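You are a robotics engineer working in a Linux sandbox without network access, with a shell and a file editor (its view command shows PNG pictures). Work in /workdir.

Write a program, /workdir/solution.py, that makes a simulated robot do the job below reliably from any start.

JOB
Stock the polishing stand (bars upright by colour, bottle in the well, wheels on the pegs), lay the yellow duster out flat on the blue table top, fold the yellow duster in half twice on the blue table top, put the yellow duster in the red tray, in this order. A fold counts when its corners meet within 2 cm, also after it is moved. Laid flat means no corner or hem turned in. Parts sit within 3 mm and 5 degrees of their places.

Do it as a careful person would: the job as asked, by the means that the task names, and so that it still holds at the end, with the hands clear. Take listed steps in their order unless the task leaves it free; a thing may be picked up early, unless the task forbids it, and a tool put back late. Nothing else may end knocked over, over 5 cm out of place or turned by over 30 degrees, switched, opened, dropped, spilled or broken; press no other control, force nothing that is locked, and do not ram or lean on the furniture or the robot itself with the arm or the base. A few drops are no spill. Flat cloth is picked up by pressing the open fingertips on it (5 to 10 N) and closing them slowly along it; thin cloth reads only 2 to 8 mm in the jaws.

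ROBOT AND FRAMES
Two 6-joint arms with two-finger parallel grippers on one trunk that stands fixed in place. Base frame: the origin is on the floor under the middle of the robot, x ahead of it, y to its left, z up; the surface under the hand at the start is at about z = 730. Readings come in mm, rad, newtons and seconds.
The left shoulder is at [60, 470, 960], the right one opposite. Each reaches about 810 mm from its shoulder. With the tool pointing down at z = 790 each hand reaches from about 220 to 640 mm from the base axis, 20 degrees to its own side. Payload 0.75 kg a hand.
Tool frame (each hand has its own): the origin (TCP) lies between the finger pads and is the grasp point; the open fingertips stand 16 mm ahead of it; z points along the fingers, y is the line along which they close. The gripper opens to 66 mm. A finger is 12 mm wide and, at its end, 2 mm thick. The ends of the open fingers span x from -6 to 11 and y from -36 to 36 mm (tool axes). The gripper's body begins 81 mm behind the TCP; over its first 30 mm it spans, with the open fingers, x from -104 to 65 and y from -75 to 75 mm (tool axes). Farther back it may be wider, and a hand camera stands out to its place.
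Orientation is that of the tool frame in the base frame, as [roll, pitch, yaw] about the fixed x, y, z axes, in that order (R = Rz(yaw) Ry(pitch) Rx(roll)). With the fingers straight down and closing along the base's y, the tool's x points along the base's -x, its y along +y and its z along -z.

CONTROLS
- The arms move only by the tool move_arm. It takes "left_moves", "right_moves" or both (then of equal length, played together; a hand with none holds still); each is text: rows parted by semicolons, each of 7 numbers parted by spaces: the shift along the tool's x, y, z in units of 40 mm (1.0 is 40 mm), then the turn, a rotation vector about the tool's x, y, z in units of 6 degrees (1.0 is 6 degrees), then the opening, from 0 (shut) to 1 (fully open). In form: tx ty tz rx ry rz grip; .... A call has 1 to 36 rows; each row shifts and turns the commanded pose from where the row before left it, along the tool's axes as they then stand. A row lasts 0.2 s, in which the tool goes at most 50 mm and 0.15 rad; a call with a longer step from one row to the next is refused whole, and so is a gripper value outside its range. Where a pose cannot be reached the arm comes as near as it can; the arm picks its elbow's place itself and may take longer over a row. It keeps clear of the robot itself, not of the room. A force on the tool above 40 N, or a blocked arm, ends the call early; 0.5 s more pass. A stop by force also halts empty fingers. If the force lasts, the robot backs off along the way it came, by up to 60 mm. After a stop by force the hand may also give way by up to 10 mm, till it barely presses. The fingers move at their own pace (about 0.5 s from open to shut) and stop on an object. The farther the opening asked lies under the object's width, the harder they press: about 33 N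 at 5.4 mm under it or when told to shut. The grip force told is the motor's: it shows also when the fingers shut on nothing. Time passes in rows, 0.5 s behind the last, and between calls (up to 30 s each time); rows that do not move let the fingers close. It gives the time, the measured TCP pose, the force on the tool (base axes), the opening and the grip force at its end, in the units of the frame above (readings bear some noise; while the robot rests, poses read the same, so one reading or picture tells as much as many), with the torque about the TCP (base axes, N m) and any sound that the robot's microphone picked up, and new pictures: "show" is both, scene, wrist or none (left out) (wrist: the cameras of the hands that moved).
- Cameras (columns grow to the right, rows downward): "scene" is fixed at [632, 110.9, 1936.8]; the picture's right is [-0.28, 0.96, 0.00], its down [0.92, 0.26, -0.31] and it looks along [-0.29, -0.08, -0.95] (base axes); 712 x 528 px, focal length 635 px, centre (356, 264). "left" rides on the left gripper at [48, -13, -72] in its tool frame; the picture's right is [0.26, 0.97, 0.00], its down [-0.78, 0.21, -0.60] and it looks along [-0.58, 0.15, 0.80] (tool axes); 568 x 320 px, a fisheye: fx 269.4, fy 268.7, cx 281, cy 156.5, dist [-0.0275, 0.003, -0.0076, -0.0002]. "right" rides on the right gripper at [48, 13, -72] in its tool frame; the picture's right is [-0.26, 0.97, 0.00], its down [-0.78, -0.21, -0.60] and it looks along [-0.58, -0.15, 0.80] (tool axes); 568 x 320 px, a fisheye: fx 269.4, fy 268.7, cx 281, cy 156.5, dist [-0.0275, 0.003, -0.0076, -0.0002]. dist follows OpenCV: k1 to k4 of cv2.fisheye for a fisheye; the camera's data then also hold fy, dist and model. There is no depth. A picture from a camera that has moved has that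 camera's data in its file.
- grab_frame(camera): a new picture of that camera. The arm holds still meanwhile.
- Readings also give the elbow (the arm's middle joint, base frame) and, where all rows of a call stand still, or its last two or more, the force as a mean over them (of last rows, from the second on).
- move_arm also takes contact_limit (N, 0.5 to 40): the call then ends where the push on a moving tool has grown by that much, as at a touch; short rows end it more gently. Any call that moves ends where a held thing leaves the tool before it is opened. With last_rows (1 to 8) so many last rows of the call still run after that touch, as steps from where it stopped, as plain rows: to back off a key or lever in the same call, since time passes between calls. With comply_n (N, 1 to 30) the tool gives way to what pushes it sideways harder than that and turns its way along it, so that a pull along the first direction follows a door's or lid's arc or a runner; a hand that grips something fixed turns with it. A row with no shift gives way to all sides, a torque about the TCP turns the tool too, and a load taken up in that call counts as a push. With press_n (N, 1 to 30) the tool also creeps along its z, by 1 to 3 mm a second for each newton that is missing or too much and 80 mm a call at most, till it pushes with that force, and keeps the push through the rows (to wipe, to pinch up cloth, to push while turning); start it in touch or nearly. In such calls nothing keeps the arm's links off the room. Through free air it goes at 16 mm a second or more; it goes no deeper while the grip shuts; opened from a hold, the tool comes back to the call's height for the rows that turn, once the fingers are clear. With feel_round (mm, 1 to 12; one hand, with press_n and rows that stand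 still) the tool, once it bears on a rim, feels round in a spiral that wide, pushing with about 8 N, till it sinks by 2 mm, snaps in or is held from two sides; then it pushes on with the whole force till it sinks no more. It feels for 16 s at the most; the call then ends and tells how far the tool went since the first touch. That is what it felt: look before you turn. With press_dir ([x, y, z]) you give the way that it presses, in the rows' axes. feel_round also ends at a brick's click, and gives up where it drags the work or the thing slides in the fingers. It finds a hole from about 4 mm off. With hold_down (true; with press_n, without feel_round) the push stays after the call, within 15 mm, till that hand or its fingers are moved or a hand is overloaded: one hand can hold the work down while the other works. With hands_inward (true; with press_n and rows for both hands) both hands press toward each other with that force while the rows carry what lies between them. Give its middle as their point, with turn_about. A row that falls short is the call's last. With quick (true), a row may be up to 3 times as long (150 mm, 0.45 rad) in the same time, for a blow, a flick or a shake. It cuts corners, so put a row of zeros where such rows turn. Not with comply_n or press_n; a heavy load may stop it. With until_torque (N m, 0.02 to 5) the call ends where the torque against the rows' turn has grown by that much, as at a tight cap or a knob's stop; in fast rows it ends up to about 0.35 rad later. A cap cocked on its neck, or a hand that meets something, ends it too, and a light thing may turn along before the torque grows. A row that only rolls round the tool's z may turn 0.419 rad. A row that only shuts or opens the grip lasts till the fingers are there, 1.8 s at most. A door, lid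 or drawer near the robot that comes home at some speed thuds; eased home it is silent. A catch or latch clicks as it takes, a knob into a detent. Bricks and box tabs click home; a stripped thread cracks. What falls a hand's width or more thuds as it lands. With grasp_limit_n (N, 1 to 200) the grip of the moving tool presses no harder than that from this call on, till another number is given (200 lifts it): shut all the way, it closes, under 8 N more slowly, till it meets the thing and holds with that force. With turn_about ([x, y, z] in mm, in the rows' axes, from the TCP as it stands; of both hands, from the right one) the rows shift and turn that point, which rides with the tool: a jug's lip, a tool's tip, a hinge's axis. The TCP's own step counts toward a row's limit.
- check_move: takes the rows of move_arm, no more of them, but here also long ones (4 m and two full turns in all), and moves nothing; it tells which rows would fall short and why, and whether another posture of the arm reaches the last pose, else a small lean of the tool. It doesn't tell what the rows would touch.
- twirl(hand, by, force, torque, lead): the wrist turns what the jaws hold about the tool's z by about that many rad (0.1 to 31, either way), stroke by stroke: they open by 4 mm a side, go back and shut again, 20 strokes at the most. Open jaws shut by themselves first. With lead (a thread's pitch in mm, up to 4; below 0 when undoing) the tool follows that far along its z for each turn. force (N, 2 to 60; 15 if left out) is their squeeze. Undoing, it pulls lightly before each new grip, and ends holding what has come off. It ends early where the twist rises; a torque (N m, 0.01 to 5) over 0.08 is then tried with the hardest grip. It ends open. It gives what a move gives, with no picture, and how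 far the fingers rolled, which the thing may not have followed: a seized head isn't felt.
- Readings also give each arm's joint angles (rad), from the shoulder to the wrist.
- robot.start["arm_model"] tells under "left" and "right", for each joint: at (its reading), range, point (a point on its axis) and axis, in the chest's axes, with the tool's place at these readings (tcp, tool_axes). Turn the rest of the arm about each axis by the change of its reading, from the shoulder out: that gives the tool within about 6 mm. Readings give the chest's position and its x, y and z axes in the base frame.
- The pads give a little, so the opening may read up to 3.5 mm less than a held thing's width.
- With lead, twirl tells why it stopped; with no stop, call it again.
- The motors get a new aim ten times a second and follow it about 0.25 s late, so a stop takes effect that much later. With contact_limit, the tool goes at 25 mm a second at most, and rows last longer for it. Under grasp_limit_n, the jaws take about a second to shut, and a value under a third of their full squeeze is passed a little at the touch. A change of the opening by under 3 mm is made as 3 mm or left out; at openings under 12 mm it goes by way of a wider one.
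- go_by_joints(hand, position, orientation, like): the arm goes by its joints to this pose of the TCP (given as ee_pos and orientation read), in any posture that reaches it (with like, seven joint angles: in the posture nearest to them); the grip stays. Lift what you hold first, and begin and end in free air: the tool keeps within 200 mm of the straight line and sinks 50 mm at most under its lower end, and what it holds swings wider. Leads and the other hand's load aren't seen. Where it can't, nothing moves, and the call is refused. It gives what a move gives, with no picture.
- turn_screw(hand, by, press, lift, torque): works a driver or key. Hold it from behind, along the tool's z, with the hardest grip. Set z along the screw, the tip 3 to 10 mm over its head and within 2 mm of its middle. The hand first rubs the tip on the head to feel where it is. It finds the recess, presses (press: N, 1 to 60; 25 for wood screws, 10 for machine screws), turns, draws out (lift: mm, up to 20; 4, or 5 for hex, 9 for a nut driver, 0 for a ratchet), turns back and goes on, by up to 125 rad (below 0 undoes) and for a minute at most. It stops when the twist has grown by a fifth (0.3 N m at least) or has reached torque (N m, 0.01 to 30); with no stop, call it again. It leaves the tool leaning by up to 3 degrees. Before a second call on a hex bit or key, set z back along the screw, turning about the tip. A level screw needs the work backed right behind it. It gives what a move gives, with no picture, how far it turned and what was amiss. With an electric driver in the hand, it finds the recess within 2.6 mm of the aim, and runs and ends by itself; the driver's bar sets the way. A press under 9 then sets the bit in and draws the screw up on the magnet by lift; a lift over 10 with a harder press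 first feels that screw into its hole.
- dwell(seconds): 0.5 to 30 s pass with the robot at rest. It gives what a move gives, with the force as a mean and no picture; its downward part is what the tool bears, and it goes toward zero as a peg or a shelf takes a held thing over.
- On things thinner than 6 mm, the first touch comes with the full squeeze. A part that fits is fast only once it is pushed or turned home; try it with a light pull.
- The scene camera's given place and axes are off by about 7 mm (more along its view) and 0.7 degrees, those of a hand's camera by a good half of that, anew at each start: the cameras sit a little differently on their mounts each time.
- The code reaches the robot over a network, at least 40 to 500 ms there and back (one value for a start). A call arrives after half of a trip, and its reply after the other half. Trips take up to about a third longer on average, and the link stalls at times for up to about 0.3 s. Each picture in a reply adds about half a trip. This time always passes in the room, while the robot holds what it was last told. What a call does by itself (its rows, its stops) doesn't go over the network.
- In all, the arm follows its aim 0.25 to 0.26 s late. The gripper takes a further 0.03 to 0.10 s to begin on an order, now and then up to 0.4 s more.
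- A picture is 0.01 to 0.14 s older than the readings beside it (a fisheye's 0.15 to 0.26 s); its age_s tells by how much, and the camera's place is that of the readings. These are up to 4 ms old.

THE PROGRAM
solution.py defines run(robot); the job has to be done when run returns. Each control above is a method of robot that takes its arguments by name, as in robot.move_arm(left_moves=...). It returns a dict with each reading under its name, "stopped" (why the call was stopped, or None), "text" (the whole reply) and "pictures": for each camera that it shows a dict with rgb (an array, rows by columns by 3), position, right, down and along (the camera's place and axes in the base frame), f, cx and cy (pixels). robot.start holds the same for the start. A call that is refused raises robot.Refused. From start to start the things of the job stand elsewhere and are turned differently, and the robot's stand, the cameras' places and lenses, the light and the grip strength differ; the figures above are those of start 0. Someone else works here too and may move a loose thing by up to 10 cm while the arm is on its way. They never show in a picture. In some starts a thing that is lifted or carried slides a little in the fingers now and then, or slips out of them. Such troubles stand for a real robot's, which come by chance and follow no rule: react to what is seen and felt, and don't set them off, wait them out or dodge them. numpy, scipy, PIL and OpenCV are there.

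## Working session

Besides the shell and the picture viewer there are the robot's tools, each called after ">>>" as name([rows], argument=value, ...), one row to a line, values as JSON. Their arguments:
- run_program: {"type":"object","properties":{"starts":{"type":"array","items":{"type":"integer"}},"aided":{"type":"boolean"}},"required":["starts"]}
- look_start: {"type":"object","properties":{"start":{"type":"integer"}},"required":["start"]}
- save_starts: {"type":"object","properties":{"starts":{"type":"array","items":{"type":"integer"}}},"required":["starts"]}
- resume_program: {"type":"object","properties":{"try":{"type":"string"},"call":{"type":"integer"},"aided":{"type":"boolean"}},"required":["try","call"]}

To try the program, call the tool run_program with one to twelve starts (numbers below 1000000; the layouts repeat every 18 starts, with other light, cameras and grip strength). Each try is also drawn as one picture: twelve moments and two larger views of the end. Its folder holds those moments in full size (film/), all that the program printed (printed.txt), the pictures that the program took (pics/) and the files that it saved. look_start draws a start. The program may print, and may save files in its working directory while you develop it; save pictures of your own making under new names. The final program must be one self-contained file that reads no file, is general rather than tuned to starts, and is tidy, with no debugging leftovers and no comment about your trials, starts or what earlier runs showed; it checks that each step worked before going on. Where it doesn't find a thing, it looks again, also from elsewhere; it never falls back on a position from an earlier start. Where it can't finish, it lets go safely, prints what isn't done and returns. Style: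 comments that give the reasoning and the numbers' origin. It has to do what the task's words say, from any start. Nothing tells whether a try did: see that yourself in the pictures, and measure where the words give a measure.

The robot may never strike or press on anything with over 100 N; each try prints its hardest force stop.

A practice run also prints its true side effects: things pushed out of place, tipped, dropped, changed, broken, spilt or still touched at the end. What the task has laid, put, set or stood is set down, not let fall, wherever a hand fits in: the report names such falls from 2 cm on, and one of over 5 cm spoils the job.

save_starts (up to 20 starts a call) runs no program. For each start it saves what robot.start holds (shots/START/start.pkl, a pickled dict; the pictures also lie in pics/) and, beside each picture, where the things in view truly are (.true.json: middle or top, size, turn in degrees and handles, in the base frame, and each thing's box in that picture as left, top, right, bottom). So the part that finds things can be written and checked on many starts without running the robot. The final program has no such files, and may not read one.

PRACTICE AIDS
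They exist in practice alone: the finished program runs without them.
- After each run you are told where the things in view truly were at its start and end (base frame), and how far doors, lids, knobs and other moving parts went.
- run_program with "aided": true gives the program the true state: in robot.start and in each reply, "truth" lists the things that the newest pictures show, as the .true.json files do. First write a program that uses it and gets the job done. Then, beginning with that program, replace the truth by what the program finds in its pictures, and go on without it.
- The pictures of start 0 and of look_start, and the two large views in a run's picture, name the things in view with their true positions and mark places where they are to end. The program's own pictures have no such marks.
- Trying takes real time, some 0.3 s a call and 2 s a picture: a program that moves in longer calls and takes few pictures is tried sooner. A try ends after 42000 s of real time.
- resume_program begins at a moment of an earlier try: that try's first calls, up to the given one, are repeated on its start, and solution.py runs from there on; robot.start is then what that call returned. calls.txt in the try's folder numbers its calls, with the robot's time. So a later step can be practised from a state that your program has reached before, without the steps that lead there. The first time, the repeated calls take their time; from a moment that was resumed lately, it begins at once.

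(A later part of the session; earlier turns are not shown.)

View /workdir/v/a.png

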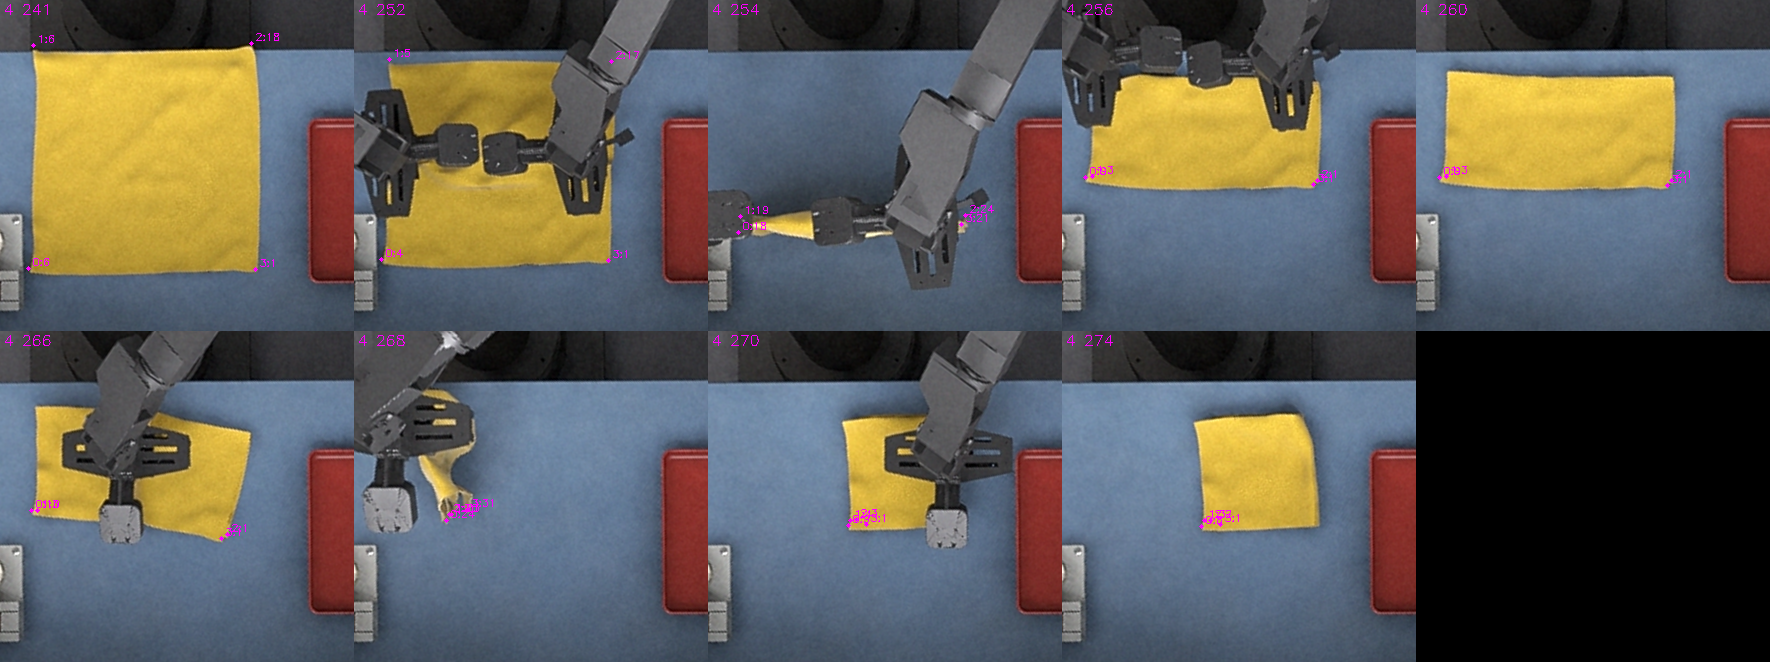

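```bash
cd /workdir && cp -r src src_old1 && cat > src/60_hands.py <<'E'
# ---------------------------------------------------------------- pinching and carrying cloth

PINCH = np.array([TIP_X, 0.0, TIP])     # where the fingertips meet, in the tool frame
SPAN = 36.0                             # the opening with which a pinch begins; from less the cloth slips out
PRESS = 6.0                             # N; with the joints' friction the fingertips then press about 9
CARRY_LEANS = np.arange(-24, 79, 3) * DEG


class Lost(Exception):
    """A hand did not get the duster, or no longer has it."""


def tips_at(point, heading, lean):
    R = hand_turn(heading, lean)
    return Pose(point - R @ PINCH, R)


def tips(arm):
    return arm.pose(PINCH)


def holding(arm):
    return 0.8 < arm.width < 16         # empty jaws read 0, a pinch of the duster 2 and more


def angle_of(way):
    return np.arctan2(way[1], way[0])


def left_of(way):
    return np.array([-way[1], way[0]])


def bearing(arm, point):
    """The heading from the shoulder to a point: leaning this way lengthens the reach most."""
    return angle_of(point[:2] - arm.shoulder[:2])


def attitude(pose):
    """Heading and lean, as hand_turn takes them."""
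    heading = np.arctan2(-pose.R[0, 1], pose.R[1, 1])
    return heading, np.arctan2(pose.R[:, 2] @ rot_z(heading)[:, 0], -pose.R[2, 2])


def reaches(arm, point, heading):
    return any(arm.room(tips_at(point, heading, lean)) > 0.02 for lean in CARRY_LEANS)


class Pincher(Stocker):

    def carried(self, arm, points, heading=None):
        """Poses that take the fingertips through the points. The hand ends turned to `heading`, or else
        in line with the arm, and it leans as little as its reach and the things around it allow."""
        first, lean = attitude(arm.pose)
        near, far = bearing(arm, tips(arm)), bearing(arm, points[-1])
        yaws = np.linspace(near + wrap(first - near), far + (0.0 if heading is None else wrap(heading - far)),
                           len(points) + 1)[1:]
        columns, body = self.obstacles(), hand_points(8)
        change = np.abs(CARRY_LEANS - CARRY_LEANS[:, None])
        change += 99 * (change > 7 * DEG)
        totals, options, choices = 9 * np.abs(CARRY_LEANS - lean), [], []
        for point, yaw in zip(points, yaws):
            poses = [tips_at(point, yaw, lean) for lean in CARRY_LEANS]
            costs = 0.3 * np.abs(CARRY_LEANS) + [100 * max(0.0, 0.05 - arm.room(pose))
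                                                 + 0.3 * max(0.0, 15 - columns.clearance(pose(body))) for pose in poses]
            options.append(poses)
            choices.append((totals + change).argmin(1))
            totals = (totals + change).min(1) + costs
        path, k = [], totals.argmin()
        for poses, choice in zip(options[::-1], choices[::-1]):
            path.insert(0, poses[k])
            k = choice[k]
        gap, room = min(columns.clearance(pose(body)) for pose in path), min(arm.room(pose) for pose in path)
        if gap < 8 or room < 0: note("CARRY TIGHT", arm.name, gap, room)
        return path

    def carry(self, ways, headings=None, speed=22.0):
        """Take the fingertips along {arm: way points}; the hands pass their way points together."""
        ways = {arm: np.array([tips(arm), *points]) for arm, points in ways.items()}
        lengths = np.r_[0, np.cumsum(np.max([norm(np.diff(way, axis=0)) for way in ways.values()], 0) + 1e-3)]
        marks = lengths[-1] * eased(lengths[-1] / speed)
        if self.play({arm: self.carried(arm, np.array([np.interp(marks, lengths, axis) for axis in way.T]).T,
                                        (headings or {}).get(arm)) for arm, way in ways.items()}):
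            raise Lost
        self.check_hold(*ways)

    def check_hold(self, *arms):
        if not all(holding(arm) for arm in arms):
            raise Lost

    def drape(self, ends, way, run, length, headings, last=8.0):
        """Lay down what hangs `length` below the hands, going `run` along `way` to {arm: xy}.

        The lower hem is first swept along the table, so that it trails and can't turn under. Then the
        hands come down on an arc that keeps the cloth nearly taut, and arrive almost level.
        """
        sweep = run - length + 25
        stations = ((8, length + 12), (sweep, length - 35), (0.38 * sweep + 0.62 * run, length / 2),
                    (run - 18, last + 17), (run, last))
        self.carry({arm: [at(end + (step - run) * way, height) for step, height in stations]
                    for arm, end in ends.items()}, headings, 17)
        cloth_truth(self, "laid")

    def pinch_pose(self, arm, spot, along=None, give=0.0, span=SPAN, least=0.0):
        """The best pose for pinching at a spot, or None. The ridge that the jaws raise is to run within
        `give` of the direction `along`, if there is one; the hand leans by `least` or more."""
        columns, points, point = self.obstacles(), hand_points(span), at(spot, 0)
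        ahead, best = bearing(arm, point), (None, -np.inf)
        base = ahead if along is None else angle_of(along)
        for yaw, lean in itertools.product(base + np.arange(0, 360, 10) * DEG, np.arange(-25, 46, 5) * DEG):
            off, miss = abs(wrap(yaw - ahead)), 0.0 if along is None else abs(wrap(yaw - base, np.pi))
            if off > 100 * DEG or miss > give + 1e-6 or (least and lean < least - 1e-6):
                continue
            poses = [tips_at(point, yaw, lean), hovering(tips_at(point, yaw, lean), 75)]
            if min(arm.room(pose) for pose in poses) < 0.02:
                continue
            gap = min(columns.clearance(pose(points)) for pose in poses)
            merit = min(gap, 20) / 20 - 2 * abs(lean) - miss - 0.25 * off
            if gap > 4 and merit > best[1]:
                best = poses[0], merit
        return best[0]

    def pinch(self, arm, pose, span=SPAN, shift=(0.0, 0.0)):
        """Press the open fingertips on the table at a pose and close them, going by `shift` meanwhile."""
        self.fly(arm, hovering(pose, 75), opening=span)
        self.go(arm, hovering(pose, 18), speed=15)
        self.play({arm: [pose.raised(9)]})
        self.press(arm, PRESS, 8)
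        here = arm.pose
        note("pressed", arm.name, tips(arm), here.p - pose.p, arm.force, "lean", attitude(pose)[1] / DEG)
        widths = np.r_[np.linspace(span, 13, int(span / 6) - 1)[1:], 0, 0]       # the jaws take no small steps under 12 mm
        self.play({arm: [here.moved(np.r_[shift, 0] * (1 - width / span)) for width in widths]}, {arm: widths},
                  pressing=True, press_n=PRESS, press_dir=list(arm.aim_R.T @ -UP), grasp_limit_n=200)
        note("pinched", arm.name, arm.pose.p - pose.p, arm.force, arm.width)
        self.check_hold(arm)

    def let_go(self, *arms):
        self.hold_still({arm: 24.0 for arm in arms}, 2)
        self.play({arm: line(arm.pose, hovering(arm.pose, FLIGHT), 15) for arm in arms})

    def tauten(self):
        """Draw the left hand away from the right till the cloth pulls. Returns how far apart they are."""
        arm = self.left
        for _ in range(3):
            apart = tips(arm) - tips(self.right)
            if self.hold_still({arm: 0}, 10, press_n=4, press_dir=list(arm.aim_R.T @ unit(apart))):
                raise Lost
            note("tauten", norm(apart), norm(tips(arm) - tips(self.right)), arm.force)
            self.check_hold(*self.arms)
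            if norm(tips(arm) - tips(self.right)) < norm(apart) + 18:
                break
        return norm(tips(arm) - tips(self.right))
E
cat > src/70_duster.py <<'E'
# ---------------------------------------------------------------- spreading the duster

GRAB = 27.0                             # corners are pinched this far in from their points
HEM = SIDE - 2 * GRAB / np.sqrt(2)      # between two such pinches
X, Y = np.eye(2)


class Spreader(Pincher):

    def __init__(self, robot):
        super().__init__(robot)

    @property
    def bed(self):
        """The middle of the duster's place: between stand and tray, as near as platform and table allow."""
        near = max(PLATFORM_X + 80, self.table.p[0] - TABLE_HALF[0] + 18)
        stand = self.stand(box_points(*STAND_BOX))[:, 1].max()
        tray = self.tray(TRAY)[:, 1].min()
        # The right arm is the one that runs out of reach when the table stands far to the left.
        return np.array([near + SIDE / 2, np.clip(60.0, stand + SIDE / 2 + 22, (stand + tray) / 2)])

    def duster(self, height=2.0):
        for _ in range(3):
            view = self.look()
            cloth = cloth_in(view, height)
            if cloth:
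                self.find_tray(view)
                return cloth
        raise Failed("the duster was not found")

    def pair(self, middle, across, apart):
        """Places for both hands, `apart` along the direction `across`."""
        return {self.left: middle + apart / 2 * across, self.right: middle - apart / 2 * across}

    def corner_pose(self, arm, corner):
        return self.pinch_pose(arm, corner.inside(GRAB), corner.inward, 50 * DEG)

    def take_corner(self, arm, corner):
        pose = self.corner_pose(arm, corner)
        if pose is None:
            raise Lost
        self.pinch(arm, pose)
        arm.slant = attitude(pose)[0] - angle_of(corner.inward)

    def hoist(self, middle, across, height, headings=None):
        """Lift what both hands hold till it hangs taut. Returns how far apart they then are."""
        spots = self.pair(middle, across, norm(tips(self.left) - tips(self.right)))
        self.carry({arm: [at((2 * tips(arm)[:2] + spot) / 3, 0.6 * height), at(spot, height)]
                    for arm, spot in spots.items()}, headings)
        return self.tauten()

    def take_any(self, cloth):
        """Get the duster into the left hand, if it can be by a hem, a quarter of the way from a corner."""
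        ends = sorted(cloth.corners(), key=lambda corner: abs(corner.angle - np.pi / 2) / (10 * DEG) + corner.bow / 2)
        spots = [cloth.beside(end, 75, 20) for end in ends] + [cloth.middle]
        for arm, spot in itertools.product(self.arms, spots):
            pose = self.pinch_pose(arm, spot)
            if pose:
                self.pinch(arm, pose)
                if arm is self.left:
                    return
                self.carry({arm: [tips(arm) + 250 * UP, at(self.bed, 250), at(self.bed - (60, 60), 20)]})
                raise Lost
        raise Failed("the duster lies out of reach")

    def trail(self):
        """Let the duster hang from the left hand and lay it down trailing. What hung lowest, one of its
        own corners, then lies flat at the far end. Returns the outline and that end."""
        x, y = self.bed
        start = np.array([x - 60, min(y - 150, -10.0)])
        self.carry({self.left: [tips(self.left) + 130 * UP, at(start, SIDE * np.sqrt(2) - 10)]})
        self.hold_still({self.left: 0}, 3)
        cloth_truth(self, "hung!")
        self.carry({self.left: [at(start + (50, 365), 70)]})
        cloth = self.duster()
        cloth_truth(self, "trailed")
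        if not cloth.corners():
            raise Lost
        return cloth, max(cloth.corners(), key=lambda corner: norm(corner.point - tips(self.left)[:2]))

    def take_diagonal(self):
        """Get one of the duster's own corners into the right hand, across from what the left one holds."""
        for _ in range(3):
            cloth, end = self.trail()
            length = norm(end.point - tips(self.left)[:2])
            note("END", end.point, end.angle / DEG, end.bow, length)
            if length > 0.9 * SIDE and self.corner_pose(self.right, end):
                return self.take_corner(self.right, end)
            self.carry({self.left: [at(tips(self.left), 15)]})
            self.let_go(self.left)
            pose = self.pinch_pose(self.left, cloth.beside(end, 75, 20))
            if pose is None:
                break
            self.pinch(self.left, pose)
        raise Lost

    def take_neighbour(self):
        """Lay the duster down from its diagonal, and move the left hand to a corner next to the right one's.

        It hangs like a tent with flaps of unlike shape. Laid down forward, the longer one's point lies alone.
        """
        across, middle = rot_z(-35 * DEG)[:2, 1], self.bed + (35, -5)
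        ahead = -left_of(across)
        apart = self.hoist(middle - 130 * ahead, across, 250)
        cloth_truth(self, "tent")
        self.carry({arm: [at(spot - step * ahead, height) for step, height in ((130, 240), (95, 165), (30, 95), (-25, 25))]
                    for arm, spot in self.pair(middle, across, apart - 15).items()})
        self.let_go(self.left)
        self.park(self.left)
        held = tips(self.right)[:2]

        def doubt(corner):
            to_hand = held - corner.point
            return (abs(norm(to_hand) - (SIDE - GRAB / 1.4)) / 25 + abs(corner.angle - np.pi / 2) / (20 * DEG)
                    + np.arccos(min(1.0, max(leg @ unit(to_hand) for leg in corner.legs))) / (20 * DEG))

        corners = sorted(self.duster().corners(), key=doubt)
        cloth_truth(self, "triangle")
        self.check_hold(self.right)
        for corner in corners:
            note("APEX", corner.point, corner.angle / DEG, corner.bow, doubt(corner))
            if doubt(corner) < 3.5 and self.corner_pose(self.left, corner):
                return self.take_corner(self.left, corner)
        raise Lost

    def near_hem(self, cloth):
        """The left and right corners of a hem that lies stretched out on the robot's side; or None."""
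        for a, b in itertools.permutations([corner for corner in cloth.corners() if corner.square], 2):
            way = unit(a.point - b.point)
            straight = min(b.legs[1] @ way, -a.legs[0] @ way) > np.cos(18 * DEG)
            if straight and abs(norm(a.point - b.point) - SIDE) < 30 and way[1] > 0.5:
                if self.corner_pose(self.left, a) and self.corner_pose(self.right, b):
                    return a, b
        return None

    def lay_out(self):
        """Let the duster hang from two corners and lay it on its place, from the far edge to the near one.

        A pinched corner keeps its side up and its direction in the jaws, so it has to go in front.
        """
        headings = {self.left: self.left.slant - 45 * DEG, self.right: self.right.slant + 45 * DEG}
        end = self.bed - (SIDE / 2 - 28) * X
        run = min(320.0, self.table.p[0] + TABLE_HALF[0] - 48 - end[0])
        while run > 280 and not all(reaches(arm, at(spot, SIDE), headings[arm])
                                    for arm, spot in self.pair(end + run * X, Y, HEM).items()):
            run -= 5
        apart = self.hoist(end + (run - 25) * X, Y, SIDE + 10, headings)
        cloth_truth(self, "sheet")
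        note("run", run, apart, np.degrees([self.left.slant, self.right.slant]))
        self.drape(self.pair(end, Y, apart - 10), -X, run, SIDE - 30, headings)

    def release(self):
        """Put down whatever the hands hold, and take them out of the picture."""
        high = [arm for arm in self.arms if holding(arm) and tips(arm)[2] > TABLE_Z + 32]
        if high:
            try:
                self.carry({arm: [at(self.bed + (0, 100 * np.sign(arm.shoulder[1])), 15)] for arm in high})
            except Lost:
                pass
        shut = [arm for arm in self.arms if arm.width < 16]
        if shut:
            self.let_go(*shut)
        self.park()

    def spread(self, rounds=8):
        """Lay the duster out flat. Returns its outline."""
        hem_tries = 0
        for _ in range(rounds):
            cloth = self.duster()
            cloth_truth(self, "SPREAD?")
            note("RECT", sides_of(cloth.rectangle()), cloth.shortfall(cloth.rectangle()), cloth.area ** .5,
                 [(k.point.round().tolist(), round(k.angle / DEG), round(k.bow, 1)) for k in cloth.corners()])
            checkpoint(self)
            if cloth.flat():
                return cloth
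            hem = self.near_hem(cloth) if hem_tries < 2 else None
            hem_tries = hem_tries + 1 if hem else 0
            try:
                if hem:
                    for arm, corner in zip(self.arms, hem):
                        self.take_corner(arm, corner)
                else:
                    self.take_any(cloth)
                    self.take_diagonal()
                    self.take_neighbour()
                self.lay_out()
            except Lost:
                note("LOST", traceback.format_exc().split("line ")[2][:40].replace("\n", ""))
            self.release()
        raise Failed("the duster is not laid out flat")
E
cat > src/80_fold.py <<'E'
# ---------------------------------------------------------------- folding, and the tray

class Folder(Spreader):
    """Folds by pinching the fold's own line: lifted there, the halves hang side by side and are laid down as one."""

    def fold_across(self, cloth):
        """The first fold: both hands take the middles of the side hems, and the far half ends on top."""
        middle, ahead, _ = cloth.frame()
        across, inset, headings = left_of(ahead), 24.0, {}
        spots = self.pair(middle, across, cloth.chord(middle, across)[1] - 2 * inset)
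        spots = {arm: cloth.chord(spot, ahead)[0] for arm, spot in spots.items()}
        note("spots", *spots.values())
        for arm, spot in spots.items():
            # Upright, the two hands' brackets would all but meet.
            pose = self.pinch_pose(arm, spot, spots[self.left] - spots[self.right], least=10 * DEG)
            if pose is None:
                raise Lost
            self.pinch(arm, pose)
            headings[arm] = -np.sign(arm.shoulder[1]) * np.pi / 2
        cloth_truth(self, "pinched!")
        apart = norm(tips(self.left) - tips(self.right))
        end, run = self.bed - (SIDE / 2 - 30) * X, 190.0
        self.carry({arm: [tips(arm) + 150 * UP, at(spot, 160)]
                    for arm, spot in self.pair(end + (run - 5) * X, Y, apart).items()}, headings, 15)
        cloth_truth(self, "hung!")
        self.drape(self.pair(end, Y, apart), -X, run, 135, headings)

    def fold_along(self, cloth):
        """The second fold: the left hand takes the strip's middle, and its right half ends on top."""
        arm = self.left
        middle, ahead, _ = cloth.frame()
        across = left_of(ahead)
        spot = cloth.chord(middle + 20 * ahead, across, 35)[0] - 20 * ahead - 3 * across
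        note("spot", spot)
        pose = self.pinch_pose(arm, spot, ahead)
        if pose is None:
            raise Lost
        self.pinch(arm, pose)
        cloth_truth(self, "pinched!")
        headings, end, run = {arm: 0.0}, np.array([spot[0] + 10, self.bed[1] + 110]), 200.0
        self.carry({arm: [at(spot, 150), at(end - run * Y, 160)]}, headings, 15)
        cloth_truth(self, "hung!")
        self.drape({arm: end}, Y, run, 135, headings, 10)

    def into_tray(self, cloth):
        """Take the packet by its folded edge and lay it in the tray.

        A pinch from above would get the top layer only. So one finger pins all the layers and stays,
        while the other comes from the bare table and turns the edge up against it.
        """
        arm, span, inset = self.left, 60.0, 32.0
        middle, ahead, _ = cloth.frame()
        across = left_of(ahead)
        middle, length = cloth.chord(middle, across, 30)
        pose = self.pinch_pose(arm, middle + (length / 2 - inset + span / 2) * across, ahead, span=span)
        if pose is None:
            raise Lost
        self.pinch(arm, pose, span, -0.45 * span * across)
        cloth_truth(self, "pinched!")
        way = self.tray.R[:2, 1]
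        headings, end = {arm: self.tray.yaw}, self.tray.p[:2] + 50 * way
        self.carry({arm: [at(tips(arm)[:2] - 20 * across, 100), at(tips(arm)[:2] - 40 * across, 180),
                          at(end - 150 * way, 180)]}, headings, 15)
        cloth_truth(self, "hung!")
        self.carry({arm: [at(end - step * way, height) for step, height in ((130, 157), (97, 107), (37, 67), (18, 30), (0, 14))]},
                   headings, 15)
E
python3 - <<'E'
import re
p='/workdir/src/55_cloth.py'; s=open(p).read()
s=s.replace('''    def shortfall(self, corners):''','''    def frame(self):
        """That rectangle's middle, the direction of its sides that point away from the robot, and its depth and width."""
        corners = self.rectangle()
        sides = np.roll(corners, -1, 0) - corners
        k = np.argmax(unit(sides)[:, 0])
        return corners.mean(0), unit(sides[k]), norm(sides[[k, k - 1]])

    def chord(self, point, way, half_width=12.0):
        """The middle and the length of the cloth's extent along `way` through a point."""
        offsets = self.outline - point
        along = offsets[np.abs(cross(offsets, way)) < half_width] @ way
        if not along.min(initial=0) < 0 < along.max(initial=0):
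            raise Lost
        back, front = np.median(along[along < 0]), np.median(along[along > 0])
        return point + (back + front) / 2 * way, front - back

    def beside(self, corner, distance, depth):
        """The spot `depth` inside the outline, so far clockwise from a corner."""
        k = np.argmin(norm(self.outline - corner.point)) - int(distance / STEP)
        before, here, after = self.outline[np.arange(k - 6, k + 7, 6) % len(self.outline)]
        return here + depth * left_of(unit(after - before))

    def flat(self):
        """Whether the whole square shows, with four sharp corners."""
        corners = self.rectangle()
        sharp = [corner.point for corner in self.corners() if corner.square]
        return (self.area > 0.96 * SIDE ** 2 and np.abs(sides_of(corners) - SIDE).max() < 9 and len(sharp) == 4
                and self.shortfall(corners) < 12)

    def shortfall(self, corners):''')
open(p,'w').write(s)
E
cat > dev/main_f1.py <<'E'
def run(robot):
    path = resumed(robot)
    w = restore(Folder, robot, path) if path else Folder(Spy(robot))
    try:
        if not path:
            w.calibrate(); w.stock(); note('STOCKED'); checkpoint(w)
        note('bed', w.bed)
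        cloth = w.spread(5); note('FLAT')
        for step in (w.fold_across, w.fold_along, w.into_tray):
            step(cloth); w.release()
            cloth, c = report(w, step.__name__); note('GAPS', gaps(c), cloth.frame())
    except Exception:
        note(traceback.format_exc())
E
./b.sh main_f1 && python3 -c "import solution" ; rm -f out.txt; cat build.py; nproc
```

```text
import sys,glob
parts=sorted(glob.glob('/workdir/src/*.py'))
txt='\n\n'.join(open(p).read().strip('\n')+'\n' for p in parts)
if len(sys.argv)>1:
    txt+='\n\n'+open('/workdir/dev/debug.py').read()+'\n\n'+open(sys.argv[1]).read()
open('/workdir/solution.py','w').write(txt)
open('/workdir/dev/lib.py','w').write('\n\n'.join(open(p).read() for p in parts))
2
```

>>> resume_program(try="019_start4", call=218, aided=true)

```text
start 4: the program ran to its end; ended at 853 s after 148 calls; force stops 0; side effects: none; picture: runs/024_start4/film.png
truly, at the start (base frame, mm): compound bar middle [313.0, -194.0, 766.0], turned -53.0 degrees; compound bar middle [411.0, -243.0, 766.0], turned 65.0 degrees; compound bar middle [345.0, 22.0, 766.0], turned -35.0 degrees; felt wheel middle [321.0, -43.0, 739.0], turned -92.0 degrees; felt wheel middle [394.0, -142.0, 739.0], turned 127.0 degrees; felt wheel middle [308.0, -267.0, 739.0], turned -152.0 degrees; polish bottle middle [435.0, -299.0, 770.0], turned -135.0 degrees; yellow duster middle [404.0, 155.0, 745.0], its own corners [[432.0, 129.0, 731.0], [417.0, 13.0, 736.0], [339.0, 176.0, 763.0], [452.0, 263.0, 731.0]], 30% lying open; blue table top top [493.0, 130.0, 730.0], turned 90.0 degrees; red tray top [450.0, 425.0, 734.0], turned 90.0 degrees; red tray middle [450.0, 425.0, 742.0], turned -90.0 degrees
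truly, at the end (base frame, mm): compound bar middle [562.0, -92.0, 774.0], turned 90.0 degrees; compound bar middle [562.0, -152.0, 774.0], turned -89.0 degrees; compound bar middle [563.0, -211.0, 774.0], turned -89.0 degrees; felt wheel middle [501.0, -180.0, 747.0], turned -134.0 degrees; felt wheel middle [500.0, -264.0, 747.0], turned 91.0 degrees; felt wheel middle [500.0, -96.0, 747.0], turned -168.0 degrees; polish bottle middle [561.0, -280.0, 778.0], turned -92.0 degrees; yellow duster middle [466.0, 117.0, 736.0], its own corners [[597.0, 269.0, 731.0], [455.0, 177.0, 734.0], [373.0, -65.0, 742.0], [401.0, 144.0, 731.0]], 45% lying open; blue table top top [493.0, 130.0, 730.0], turned 90.0 degrees; red tray top [447.0, 409.0, 734.0], turned 91.0 degrees; brown spares box left lid wing middle [332.0, -635.0, 731.0], turned to 0.0 degrees (shut 90.0, open 0.0); white tray middle [192.0, 732.0, 740.0], turned 0.0 degrees; brown spares box left back ear middle [322.0, -745.0, 731.0], turned to 0.0 degrees (shut 90.0, open 0.0); brown spares box lid middle [428.0, -638.0, 731.0], turned to 0.0 degrees (shut 90.0, open 0.0); brown spares box lid flap middle [428.0, -537.0, 731.0], turned to 0.0 degrees (shut 90.0, open 0.0); brown spares box back wall middle [428.0, -745.0, 731.0], turned to -0.0 degrees (shut 90.0, open 0.0)
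truly, parts that move: brown spares box left lid wing turns from 90 (shut) to 0 (open) degrees: 0 at the start, 0 to 0 on the way, 0 at the end; brown spares box left back ear turns from 90 (shut) to 0 (open) degrees: 0 at the start, 0 to 0 on the way, 0 at the end; brown spares box lid turns from 90 (shut) to 0 (open) degrees: 0 at the start, 0 to 0 on the way, 0 at the end; brown spares box back wall turns from 90 (shut) to 0 (open) degrees: -0 at the start, -0 to -0 on the way, -0 at the end; brown spares box lid flap turns from 90 (shut) to 0 (open) degrees: 0 at the start, 0 to 0 on the way, 0 at the end; brown spares box right lid wing turns from 90 (shut) to 0 (open) degrees: 0 at the start, 0 to 0 on the way, 0 at the end; brown spares box left side turns from 90 (shut) to 0 (open) degrees: 0 at the start, 0 to 0 on the way, 0 at the end
```

```bash
cd /workdir && python3 dev/lg.py 024 . 200; python3 dev/sv.py 6 1.5 024:all
```

```text
== 024_start4
0 resumed /workdir/runs/019_start4/ck218.pkl 0.53
218 bed [417 119]
219 SPREAD? [[508,-26,14],[288,-11,5],[301,277,14],[478,198,2]] sides [221,288,194,226] top 24 open 0.80
219 RECT [289 249 289 249] 43 263 [([523,-19],95,np.float64(11)),([293,-11],92,np.float64(1.3)),([297,280],92,np.float64(2.7))]
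219 CHECKPOINT 
223 pressed left [314 60 733] [ 1.2 -2.1 3.2] [-3.3 6.2 10] lean 0.00
224 pinched left [-0.4 -4.5 3.2] [-2.9 4.5 9.7] 3.70
227 hung! [[305,-56,154],[298,-40,396],[377,4,205],[411,-27,89]] sides [243,211,125,128] top 412 open 0.15
229 trailed [[440,85,11],[403,268,54],[375,252,1],[341,116,1]] sides [192,62,140,104] top 82 open 0.34
229 END [341 83] 63 4.84 257
229 CARRY TIGHT left -2.48 0.46
236 pressed left [330 149 732] [1. 0.8 2.9] [-2.6 2.8 11] lean 0.00
237 pinched left [2.4 0.2 3.3] [-0.7 2.1 9.6] 6.70
240 hung! [[348,-87,156],[344,-45,97],[318,-39,264],[361,-63,411]] sides [73,169,155,256] top 440 open 0.12
242 trailed [[354,102,9],[387,153,1],[356,254,2],[437,313,67]] sides [61,106,119,234] top 101 open 0.36
242 END [458. 97] 81 1.11 238
242 CARRY TIGHT left 7.81 0.07
249 pressed left [384 120 733] [ 1.5 -1.2 3.5] [-3.9 3.5 10] lean 0.00
250 pinched left [ 0.8 -2.7 3.6] [-2.7 1.6 9.3] 3.00
253 hung! [[341,-35,396],[362,-10,152],[302,-66,58],[312,-24,139]] sides [246,125,92,259] top 412 open 0.14
255 trailed [[395,332,70],[384,174,8],[330,37,34],[331,172,1]] sides [170,150,139,186] top 81 open 0.35
255 END [327 21] 68 3.88 320
259 pressed right [352 36 729. ] [ 1. 1.8 -1. ] [ -7.5 -12 10] lean 5.00
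260 pinched right [ 0.7 7.1 -1. ] [-2. 0.4 10] 1.90
262 tauten 309 338 [-7.2 2.2 -3.3]
263 tauten 338 368 [-8.1 0.8 -3.4]
264 tauten 368 394 [-8.9 0.1 -2.7]
265 tent [[473,382,254],[394,198,106],[248,47,275],[362,206,85]] sides [249,270,273,268] top 283 open 0.25
270 triangle [[590,247,1],[381,147,1],[352,-67,50],[357,138,1]] sides [232,221,211,257] top 56 open 0.51
270 APEX [614 202] 112 6.63 4.76
270 APEX [331 133] 130 1.67 5.29
270 APEX [600 249] 89 3.73 6.78
270 LOST 1883,in take_neighbour raise Lost<
274 SPREAD? [[590,247,1],[381,147,1],[397,-103,7],[357,138,1]] sides [232,251,244,257] top 26 open 0.58
274 RECT [382 185 382 185] 110 220 [([404,-102],63,np.float64(4.6)),([601,250],88,np.float64(4.1)),([332,133],130,np.float64(1.7)),([614,204],115,np.float64(6.7))]
274 CHECKPOINT 
278 pressed left [581. 189 733] [ 3.8 -2.1 3.2] [-11 6.4 9.5] lean 5.00
279 pinched left [ 3.8 -3.7 3.3] [-4.5 1.2 8.5] 4.40
280 STOP stopped in row 4 (left hand): the held thing left the tool; the comman
280 LOST 1843,in take_diagonal cloth,end = 
284 SPREAD? [[599,255,1],[387,154,1],[404,-98,9],[360,142,1]] sides [235,253,244,264] top 24 open 0.59
284 RECT [381 187 381 187] 109 222 [([411,-98],64,np.float64(4.3)),([604,258],91,np.float64(2.8)),([336,138],129,np.float64(2.5)),([618,208],123,np.float64(3.9))]
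284 CHECKPOINT 
288 pressed left [589 203 732] [2.7 0.9 2.6] [-10. 5.5 10. ] lean 5.00
289 pinched left [ 4. -0.2 2.4] [ 5.2 -1.9 9.3] 3.00
290 TEXT left hand out of reach,approached as far as the arm can: row 19 (row 19: the arm is stretched; short by 6.0 mm and 0.017 rad)
292 hung! [[439,99,281],[459,63,85],[432,-58,8],[480,57,59]] sides [200,146,135,230] top 309 open 0.13
294 trailed [[363,361,44],[474,142,1],[460,10,9],[433,178,1]] sides [249,133,170,201] top 71 open 0.40
294 END [466 11] 68 4.14 328
298 pressed right [468 42. 732] [1. 3.7 2.6] [-5. -6.2 8. ] lean 25
299 pinched right [3. 5.4 2.4] [-4.7 -5.9 9.6] 3.30
301 tauten 307 333 [-8.8 0.8 -3.1]
302 tauten 333 350 [-9.5 0. -2.1]
303 tent [[430,384,238],[395,216,89],[251,28,252],[383,196,89]] sides [227,287,269,244] top 261 open 0.17
308 triangle [[566,261,11],[399,183,1],[355,-67,27],[386,158,1]] sides [185,255,229,208] top 35 open 0.46
308 APEX [606 204] 113 3.70 4.16
308 APEX [353 147] 129 0.80 5.55
308 APEX [570 259] 101 3.36 5.65
308 LOST 1883,in take_neighbour raise Lost<
312 SPREAD? [[564,260,8],[399,183,1],[387,-86,22],[386,158,1]] sides [182,270,245,205] top 30 open 0.49
312 RECT [358 165 358 165] 107 201 [([383,-87],39,np.float64(2.2)),([567,259],105,np.float64(4.3)),([609,208],107,np.float64(4.3)),([353,148],129,np.float64(0.8))]
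312 CHECKPOINT 
316 pressed left [588 209 732] [ 1.6 -1.6 2.7] [-10 5.4 7.7] lean 5.00
317 pinched left [ 4.2 -4.4 2.8] [-6. 2.6 8.9] 2.60
320 hung! [[335,12,372],[351,-43,201],[401,-108,74],[354,-40,162]] sides [180,151,121,217] top 413 open 0.10
322 trailed [[360,357,78],[385,204,4],[497,11,24],[341,194,6]] sides [172,224,241,179] top 96 open 0.47
322 END [499 8.3] 34 7.04 338
326 pressed right [490 35 733. ] [3.5 3.2 2.9] [-8.4 -9.2 8.3] lean 25
327 pinched right [5.9 5.1 2.7] [-3.4 -4.5 8.5] 3.00
329 tauten 322 346 [-9.2 0.7 -2.5]
330 tauten 346 354 [-10 0.1 -3. ]
331 tent [[413,368,253],[397,213,120],[249,38,233],[377,187,101]] sides [205,256,237,239] top 270 open 0.17
336 triangle [[597,266,1],[436,172,10],[359,-56,10],[389,153,1]] sides [187,241,211,237] top 35 open 0.47
336 APEX [390 194] 140 1.20 5.57
336 APEX [610 219] 134 6.08 5.75
336 APEX [350. 139] 134 1.20 5.93
336 APEX [601 264] 75 3.01 6.94
336 LOST 1883,in take_neighbour raise Lost<
340 SPREAD? [[597,266,1],[436,172,10],[362,-69,9],[390,153,1]] sides [187,252,224,236] top 26 open 0.49
340 RECT [373 158 373 158] 99 202 [([370,-71],42,np.float64(3.1)),([600,266],75,np.float64(2.9)),([350,140],135,np.float64(1.1)),([391,195],140,np.float64(1.2)),([611,220],133,np.float64(6.5))]
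340 CHECKPOINT 
344 pressed left [581 210 732] [ 1.5 -0.8 2.8] [-11. 4.7 11] lean 0.00
345 pinched left [ 2.7 -1.7 2.9] [ 3.5 -1.3 8.5] 7.00
348 hung! [[354,11,370],[361,-52,225],[399,-98,84],[349,-51,184]] sides [158,153,121,196] top 420 open 0.10
350 trailed [[357,359,58],[407,196,16],[475,11,13],[399,160,5]] sides [176,197,167,210] top 86 open 0.39
350 END [477 10] 42 3.72 331
354 pressed right [475 39 732] [4.2 2.7 2.3] [-8.3 -8.3 9.1] lean 25
355 pinched right [6.6 3.1 2.6] [-1.4 -2.3 10] 3.30
357 tauten 315 332 [-10. 0.8 -3.7]
358 tent [[406,361,237],[415,205,114],[244,36,246],[370,175,106]] sides [199,274,234,230] top 265 open 0.19
363 triangle [[597,268,1],[455,177,4],[359,-49,24],[401,144,1]] sides [169,246,199,232] top 41 open 0.43
363 APEX [621 215. ] 121 3.04 4.88
363 APEX [601. 274] 80 2.15 6.08
363 APEX [365 133] 132 0.66 6.77
363 LOST 1883,in take_neighbour raise Lost<
366 Traceback (most recent call last):
 File "solution.py",line 2130,in run
 cloth = w.spread(5); note('FLAT')
 File "solution.py",line 1949,in spread
 raise Failed("the duster is not laid out flat")
<run_path>.Failed: the duster is not laid out flat
```

View /workdir/v/a.png

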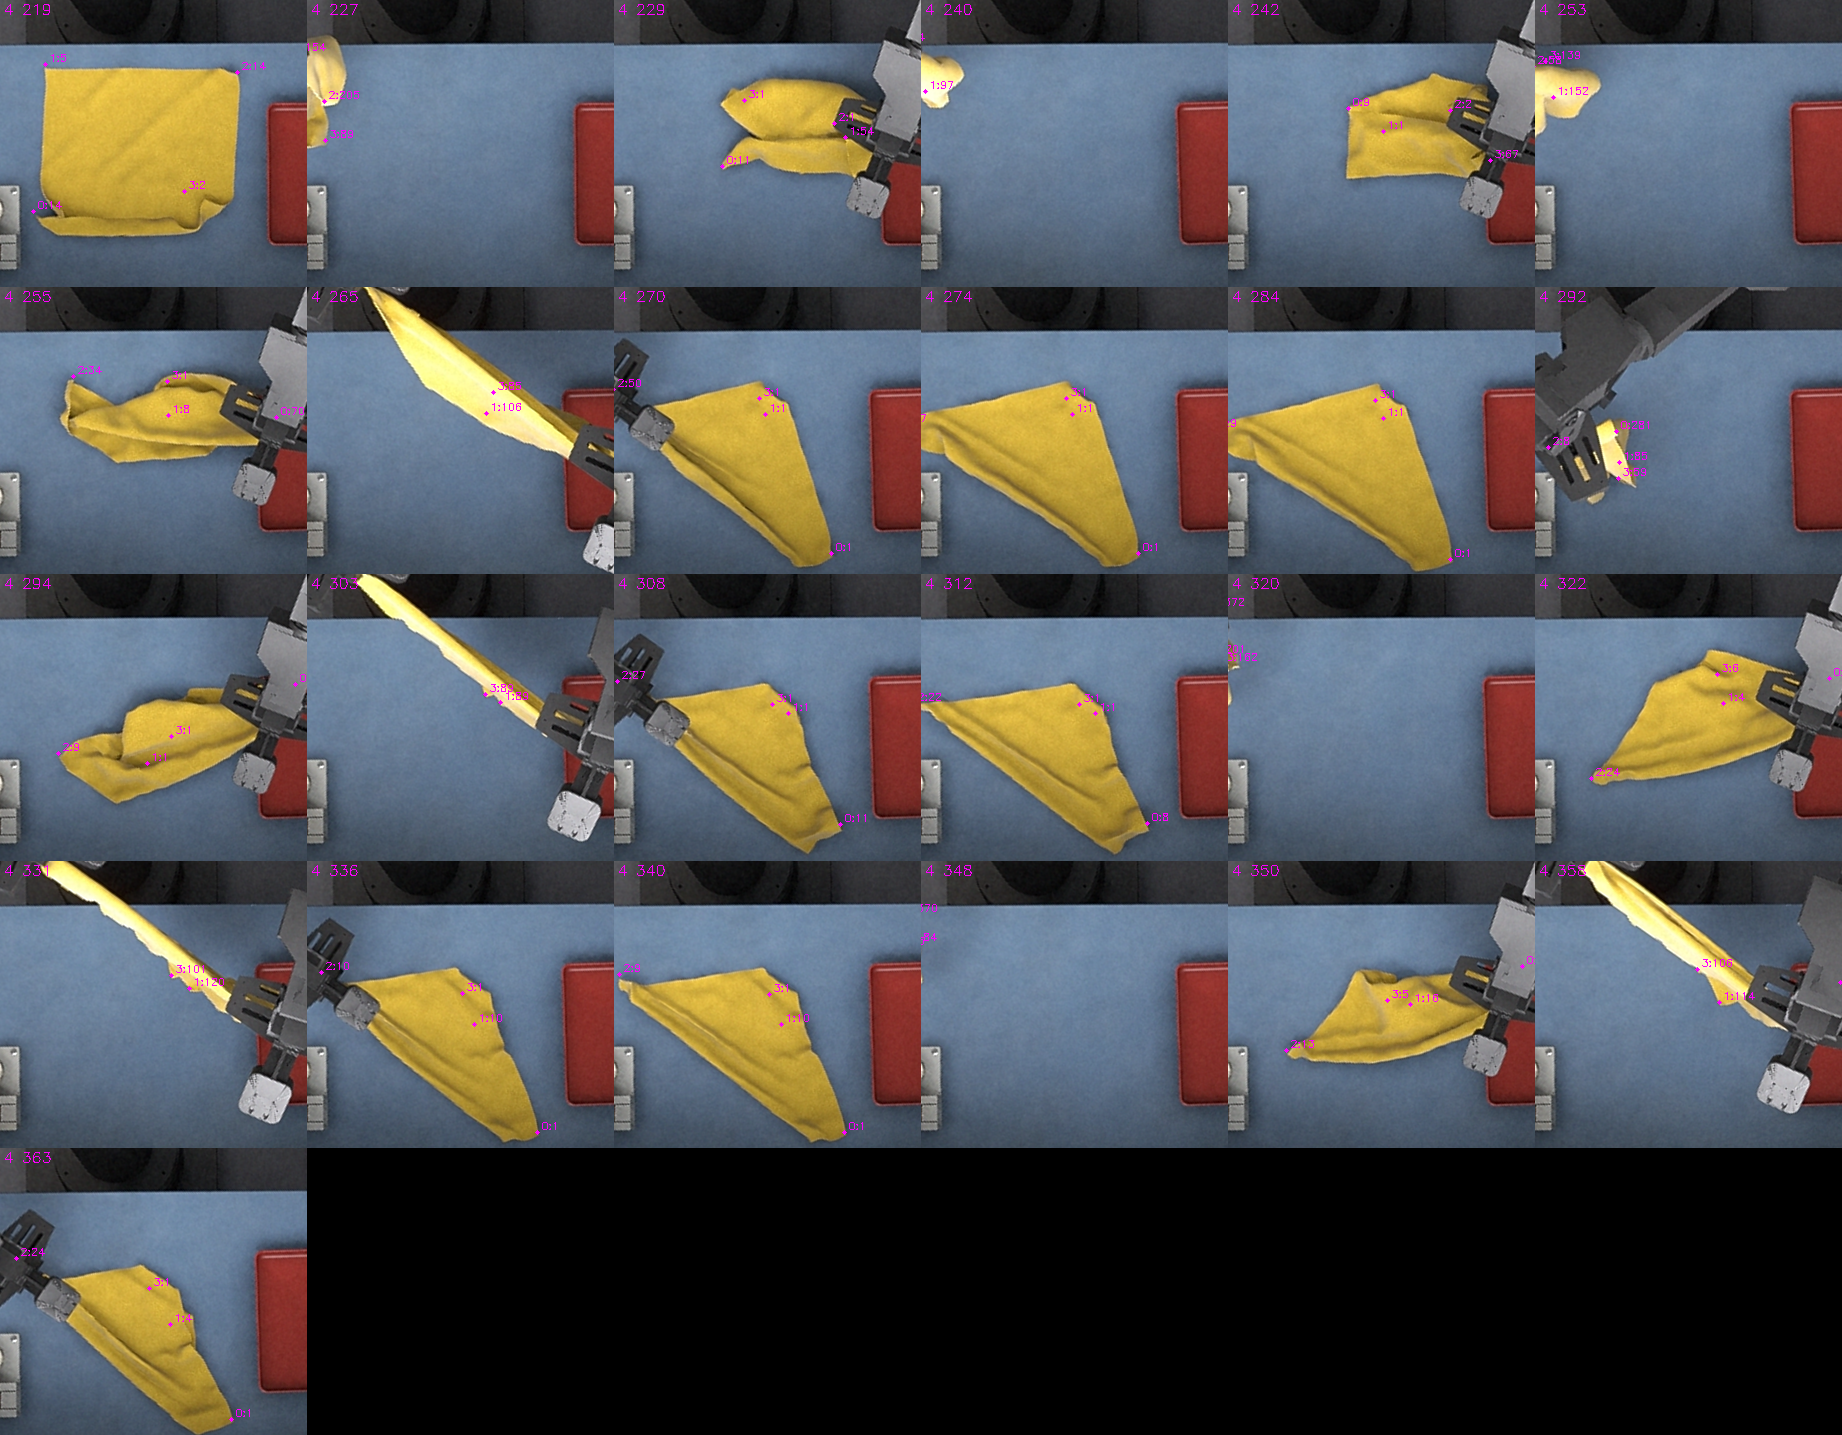

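```bash
cd /workdir && ls runs | tail -3
```

```text
022_start4
023_start4
024_start4
```

```bash
cd /workdir && python3 - <<'E'
p='/workdir/src/70_duster.py'; s=open(p).read()
a=s.index('    def take_any(self, cloth):'); b=s.index('    def near_hem(self, cloth):')
s=s[:a]+'''    def take_sides(self, cloth, depth):
        """Pinch both side hems, `depth` from the near one, with a ridge from hand to hand."""
        middle, ahead, size = cloth.frame()
        middle, width = cloth.chord(middle, left_of(ahead))
        spots = self.pair(middle, left_of(ahead), width - 2 * INSET)
        if depth is None:
            spots = {arm: cloth.chord(spot, ahead)[0] for arm, spot in spots.items()}
        else:
            middle, width = cloth.chord(middle + (depth - size[0] / 2) * ahead, left_of(ahead))
            spots = self.pair(middle, left_of(ahead), width - 2 * INSET)
        note("spots", *spots.values())
        # Upright, the two hands' brackets would all but meet.
        poses = {arm: self.pinch_pose(arm, spot, spots[self.left] - spots[self.right], 0.0 if depth is None else 30 * DEG,
                                      least=10 * DEG) for arm, spot in spots.items()}
        if not all(poses.values()):
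            raise Lost
        for arm, pose in poses.items():
            self.pinch(arm, pose)
        return {arm: attitude(pose)[0] - angle_of(ahead) for arm, pose in poses.items()}

    def take_any(self, spots):
        """Get the duster into the left hand, at the first of these spots that it reaches."""
        for arm, spot in itertools.product(self.arms, spots):
            pose = self.pinch_pose(arm, spot)
            if pose:
                self.pinch(arm, pose)
                if arm is self.left:
                    return
                self.carry({arm: [tips(arm) + 250 * UP, at(self.bed, 250), at(self.bed - (60, 60), 15)]})
                break
        raise Lost

    def trail(self):
        """Let the duster hang from the left hand and drag its lowest point, which is one of its own corners,
        along the table till that trails flat. Returns the outline and that corner."""
        x = min(self.bed[0] - 60, self.stand(box_points(*STAND_BOX))[:, 0].min() - 85)
        self.carry({self.left: [tips(self.left) + 150 * UP, at((x, 100), 400), at((x, -200), 400)]})
        cloth_truth(self, "hung!")
        self.carry({self.left: [at((x + 10, 60), 250), at((x + 30, 290), 160)]})
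        cloth = self.duster()
        cloth_truth(self, "trailed")
        ends = [corner for corner in cloth.corners() if corner.point[1] < cloth.outline[:, 1].min() + 25]
        if not ends:
            raise Lost
        end = min(ends, key=lambda corner: corner.doubt)
        note("END", end.point, end.angle / DEG, end.bow, end.doubt)
        return cloth, end

    def take_diagonal(self, by_hem):
        """Get one corner into the right hand, and into the left a hem near the opposite corner."""
        for _ in range(5):
            cloth, end = self.trail()
            clean = end.doubt < 3.5
            if clean and by_hem and self.corner_pose(self.right, end):
                return self.take_corner(self.right, end)
            self.put_down(self.left)
            self.take_any([cloth.beside(end, ASIDE, 18) if clean else end.inside(GRAB)])
            by_hem = clean
        raise Lost

    def take_neighbour(self):
        """Move the left hand to a corner next to the right one's.

        Between the hands the duster hangs like a tent with flaps of unlike length. When it is dragged
        forward, the longer flap's corner trails on the table by itself.
        """
        across = rot_z(-30 * DEG)[:2, 1]
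        ahead, start = -left_of(across), self.bed + (-SIDE / 2, 100)
        apart = self.hoist(start + 15 * ahead, across, 265) - 25
        cloth_truth(self, "tent")
        self.carry({arm: [at(spot, 250), at(spot + 280 * ahead, 105)] for arm, spot in self.pair(start, across, apart).items()})
        self.carry({self.left: [at(tips(self.left)[:2] - 25 * across, 15)]})
        self.let_go(self.left)
        self.park(self.left)
        held = tips(self.right)[:2]

        def doubt(corner):
            to_hand = held - corner.point
            return (abs(norm(to_hand) - (SIDE - 45)) / 25 + corner.doubt / 2
                    + np.arccos(min(1.0, corner.legs[0] @ unit(to_hand))) / (25 * DEG))

        corners = sorted(self.duster().corners(), key=doubt)
        cloth_truth(self, "triangle")
        self.check_hold(self.right)
        for corner in corners[:2]:
            note("APEX", corner.point, corner.angle / DEG, corner.bow, norm(held - corner.point), doubt(corner))
            if doubt(corner) < 5 and self.corner_pose(self.left, corner):
                return self.take_corner(self.left, corner)
        raise Lost

    def turn_out(self, cloth):
        """Unroll the near corners: lift the duster a little beyond its middle and sweep it forward.
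        Its far part goes under, and the near part trails on top and sticks out."""
        depth = 0.6 * SIDE
        headings = self.take_sides(cloth, depth)
        length = depth - 12 + max(0.0, SIDE - cloth.frame()[2][0]) / 2
        apart = norm(tips(self.left) - tips(self.right))
        start, run = np.array([max(PLATFORM_X + 50, self.bed[0] - SIDE / 2 - 35), self.bed[1]]), length + 60
        self.carry({arm: [at(tips(arm), length + 40), at(spot, length + 45)]
                    for arm, spot in self.pair(start, Y, apart).items()}, headings)
        self.drape(self.pair(start + run * X, Y, apart), X, run, length, headings, 14)

'''+s[b:]
a=s.index('    def release(self):')
s=s[:a]+'''    def put_down(self, *arms):
        """Lower what the hands hold onto the duster's place, and let go."""
        high = [arm for arm in arms if holding(arm) and tips(arm)[2] > TABLE_Z + 32]
        try:
            if high:
                spots = {arm: np.clip(tips(arm)[:2], self.bed - (100, 125), self.bed + (100, 125)) for arm in high}
                self.carry({arm: [at(spot, max(60, 0.7 * (tips(arm)[2] - TABLE_Z))), at(spot, 15)] for arm, spot in spots.items()})
        except Lost:
            pass
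        self.let_go(*arms)

    def release(self):
        """Put down whatever the hands hold, and take them out of the picture."""
        shut = [arm for arm in self.arms if arm.width < 16]
        if shut:
            self.put_down(*shut)
        self.park()

    def spread(self, rounds=8):
        """Lay the duster out flat. Returns its outline."""
        done = []
        for _ in range(rounds):
            cloth = self.duster()
            cloth_truth(self, "SPREAD?")
            note("RECT", cloth.frame()[2], cloth.shortfall(cloth.rectangle()), cloth.area ** .5,
                 [(k.point.round().tolist(), round(k.angle / DEG), round(float(k.bow), 1)) for k in cloth.corners()])
            checkpoint(self)
            if cloth.flat():
                return cloth
            hem, wide = self.near_hem(cloth), cloth.area > 0.7 * SIDE ** 2
            try:
                if hem and done[-2:] != ["hem", "hem"]:
                    done.append("hem")
                    for arm, corner in zip(self.arms, hem):
                        self.take_corner(arm, corner)
                    self.lay_out()
                elif wide and done[-4:].count("turn") < 2:
                    done.append("turn")
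                    self.turn_out(cloth)
                else:
                    done.append("anew")
                    ends = sorted(cloth.corners(), key=lambda corner: corner.doubt)
                    by_hem = cloth.area > 0.55 * SIDE ** 2 and bool(ends) and ends[0].doubt < 2
                    self.take_any([cloth.beside(end, ASIDE, 18) if by_hem else end.inside(GRAB) for end in ends] + [cloth.middle])
                    self.take_diagonal(by_hem)
                    self.take_neighbour()
                    self.lay_out()
                note("DID", done[-1])
            except Lost:
                note("LOST", done[-1], [l.split(", in ")[1] for l in traceback.format_exc().split("\\n") if ", in " in l][1:])
            self.release()
        raise Failed("the duster is not laid out flat")
'''
s=s.replace("X, Y = np.eye(2)","INSET = 24.0                            # and hems this far in\nASIDE = 80.0\nX, Y = np.eye(2)")
s=s.replace("itertools.permutations([corner for corner in cloth.corners() if corner.square], 2)","itertools.permutations([corner for corner in cloth.corners() if corner.doubt < 3], 2)")
s=s.replace('''    def __init__(self, robot):
        super().__init__(robot)

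''','')
open(p,'w').write(s)

p='/workdir/src/55_cloth.py'; s=open(p).read()
s=s.replace('''    @property
    def square(self):
        """Like the duster's own corner when it lies flat: straight hems at a right angle."""
        return abs(self.angle - np.pi / 2) < 13 * DEG and self.bow < 2.5
''','''        # How unlike the duster's own corner it is, whose hems run straight and at a right angle: 1 to 2 for those.
        self.doubt = abs(self.angle - np.pi / 2) / (10 * DEG) + bow / 2
''').replace("1))\n\n        # How","1))\n        # How")
s=s.replace("if corner.square]","if corner.doubt < 2.8]")
open(p,'w').write(s)

p='/workdir/src/80_fold.py'; s=open(p).read()
a=s.index("        middle, ahead, _ = cloth.frame()\n        across, inset"); b=s.index('        cloth_truth(self, "pinched!")')
s=s[:a]+"        headings = self.take_sides(cloth, None)\n"+s[b:]
open(p,'w').write(s)
E
sed -i 's/w.spread(5)/w.spread(7)/' dev/main_f1.py; ./b.sh main_f1 && python3 -c "import solution" ; rm -f out.txt; sed -n 8,25p src/55_cloth.py
```

```text
    return a[..., 0] * b[..., 1] - a[..., 1] * b[..., 0]


class Corner:
    """A point of the outline with the directions of the two borders that leave it."""

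    def __init__(self, point, legs, bow):
        self.point, self.legs, self.bow = point, legs, bow
        self.inward = unit(legs[0] + legs[1])
        self.angle = np.arccos(np.clip(legs[0] @ legs[1], -1, 1))
        # How unlike the duster's own corner it is, whose hems run straight and at a right angle: 1 to 2 for those.
        self.doubt = abs(self.angle - np.pi / 2) / (10 * DEG) + bow / 2

    def inside(self, depth):
        return self.point + depth * self.inward


class Cloth:
```

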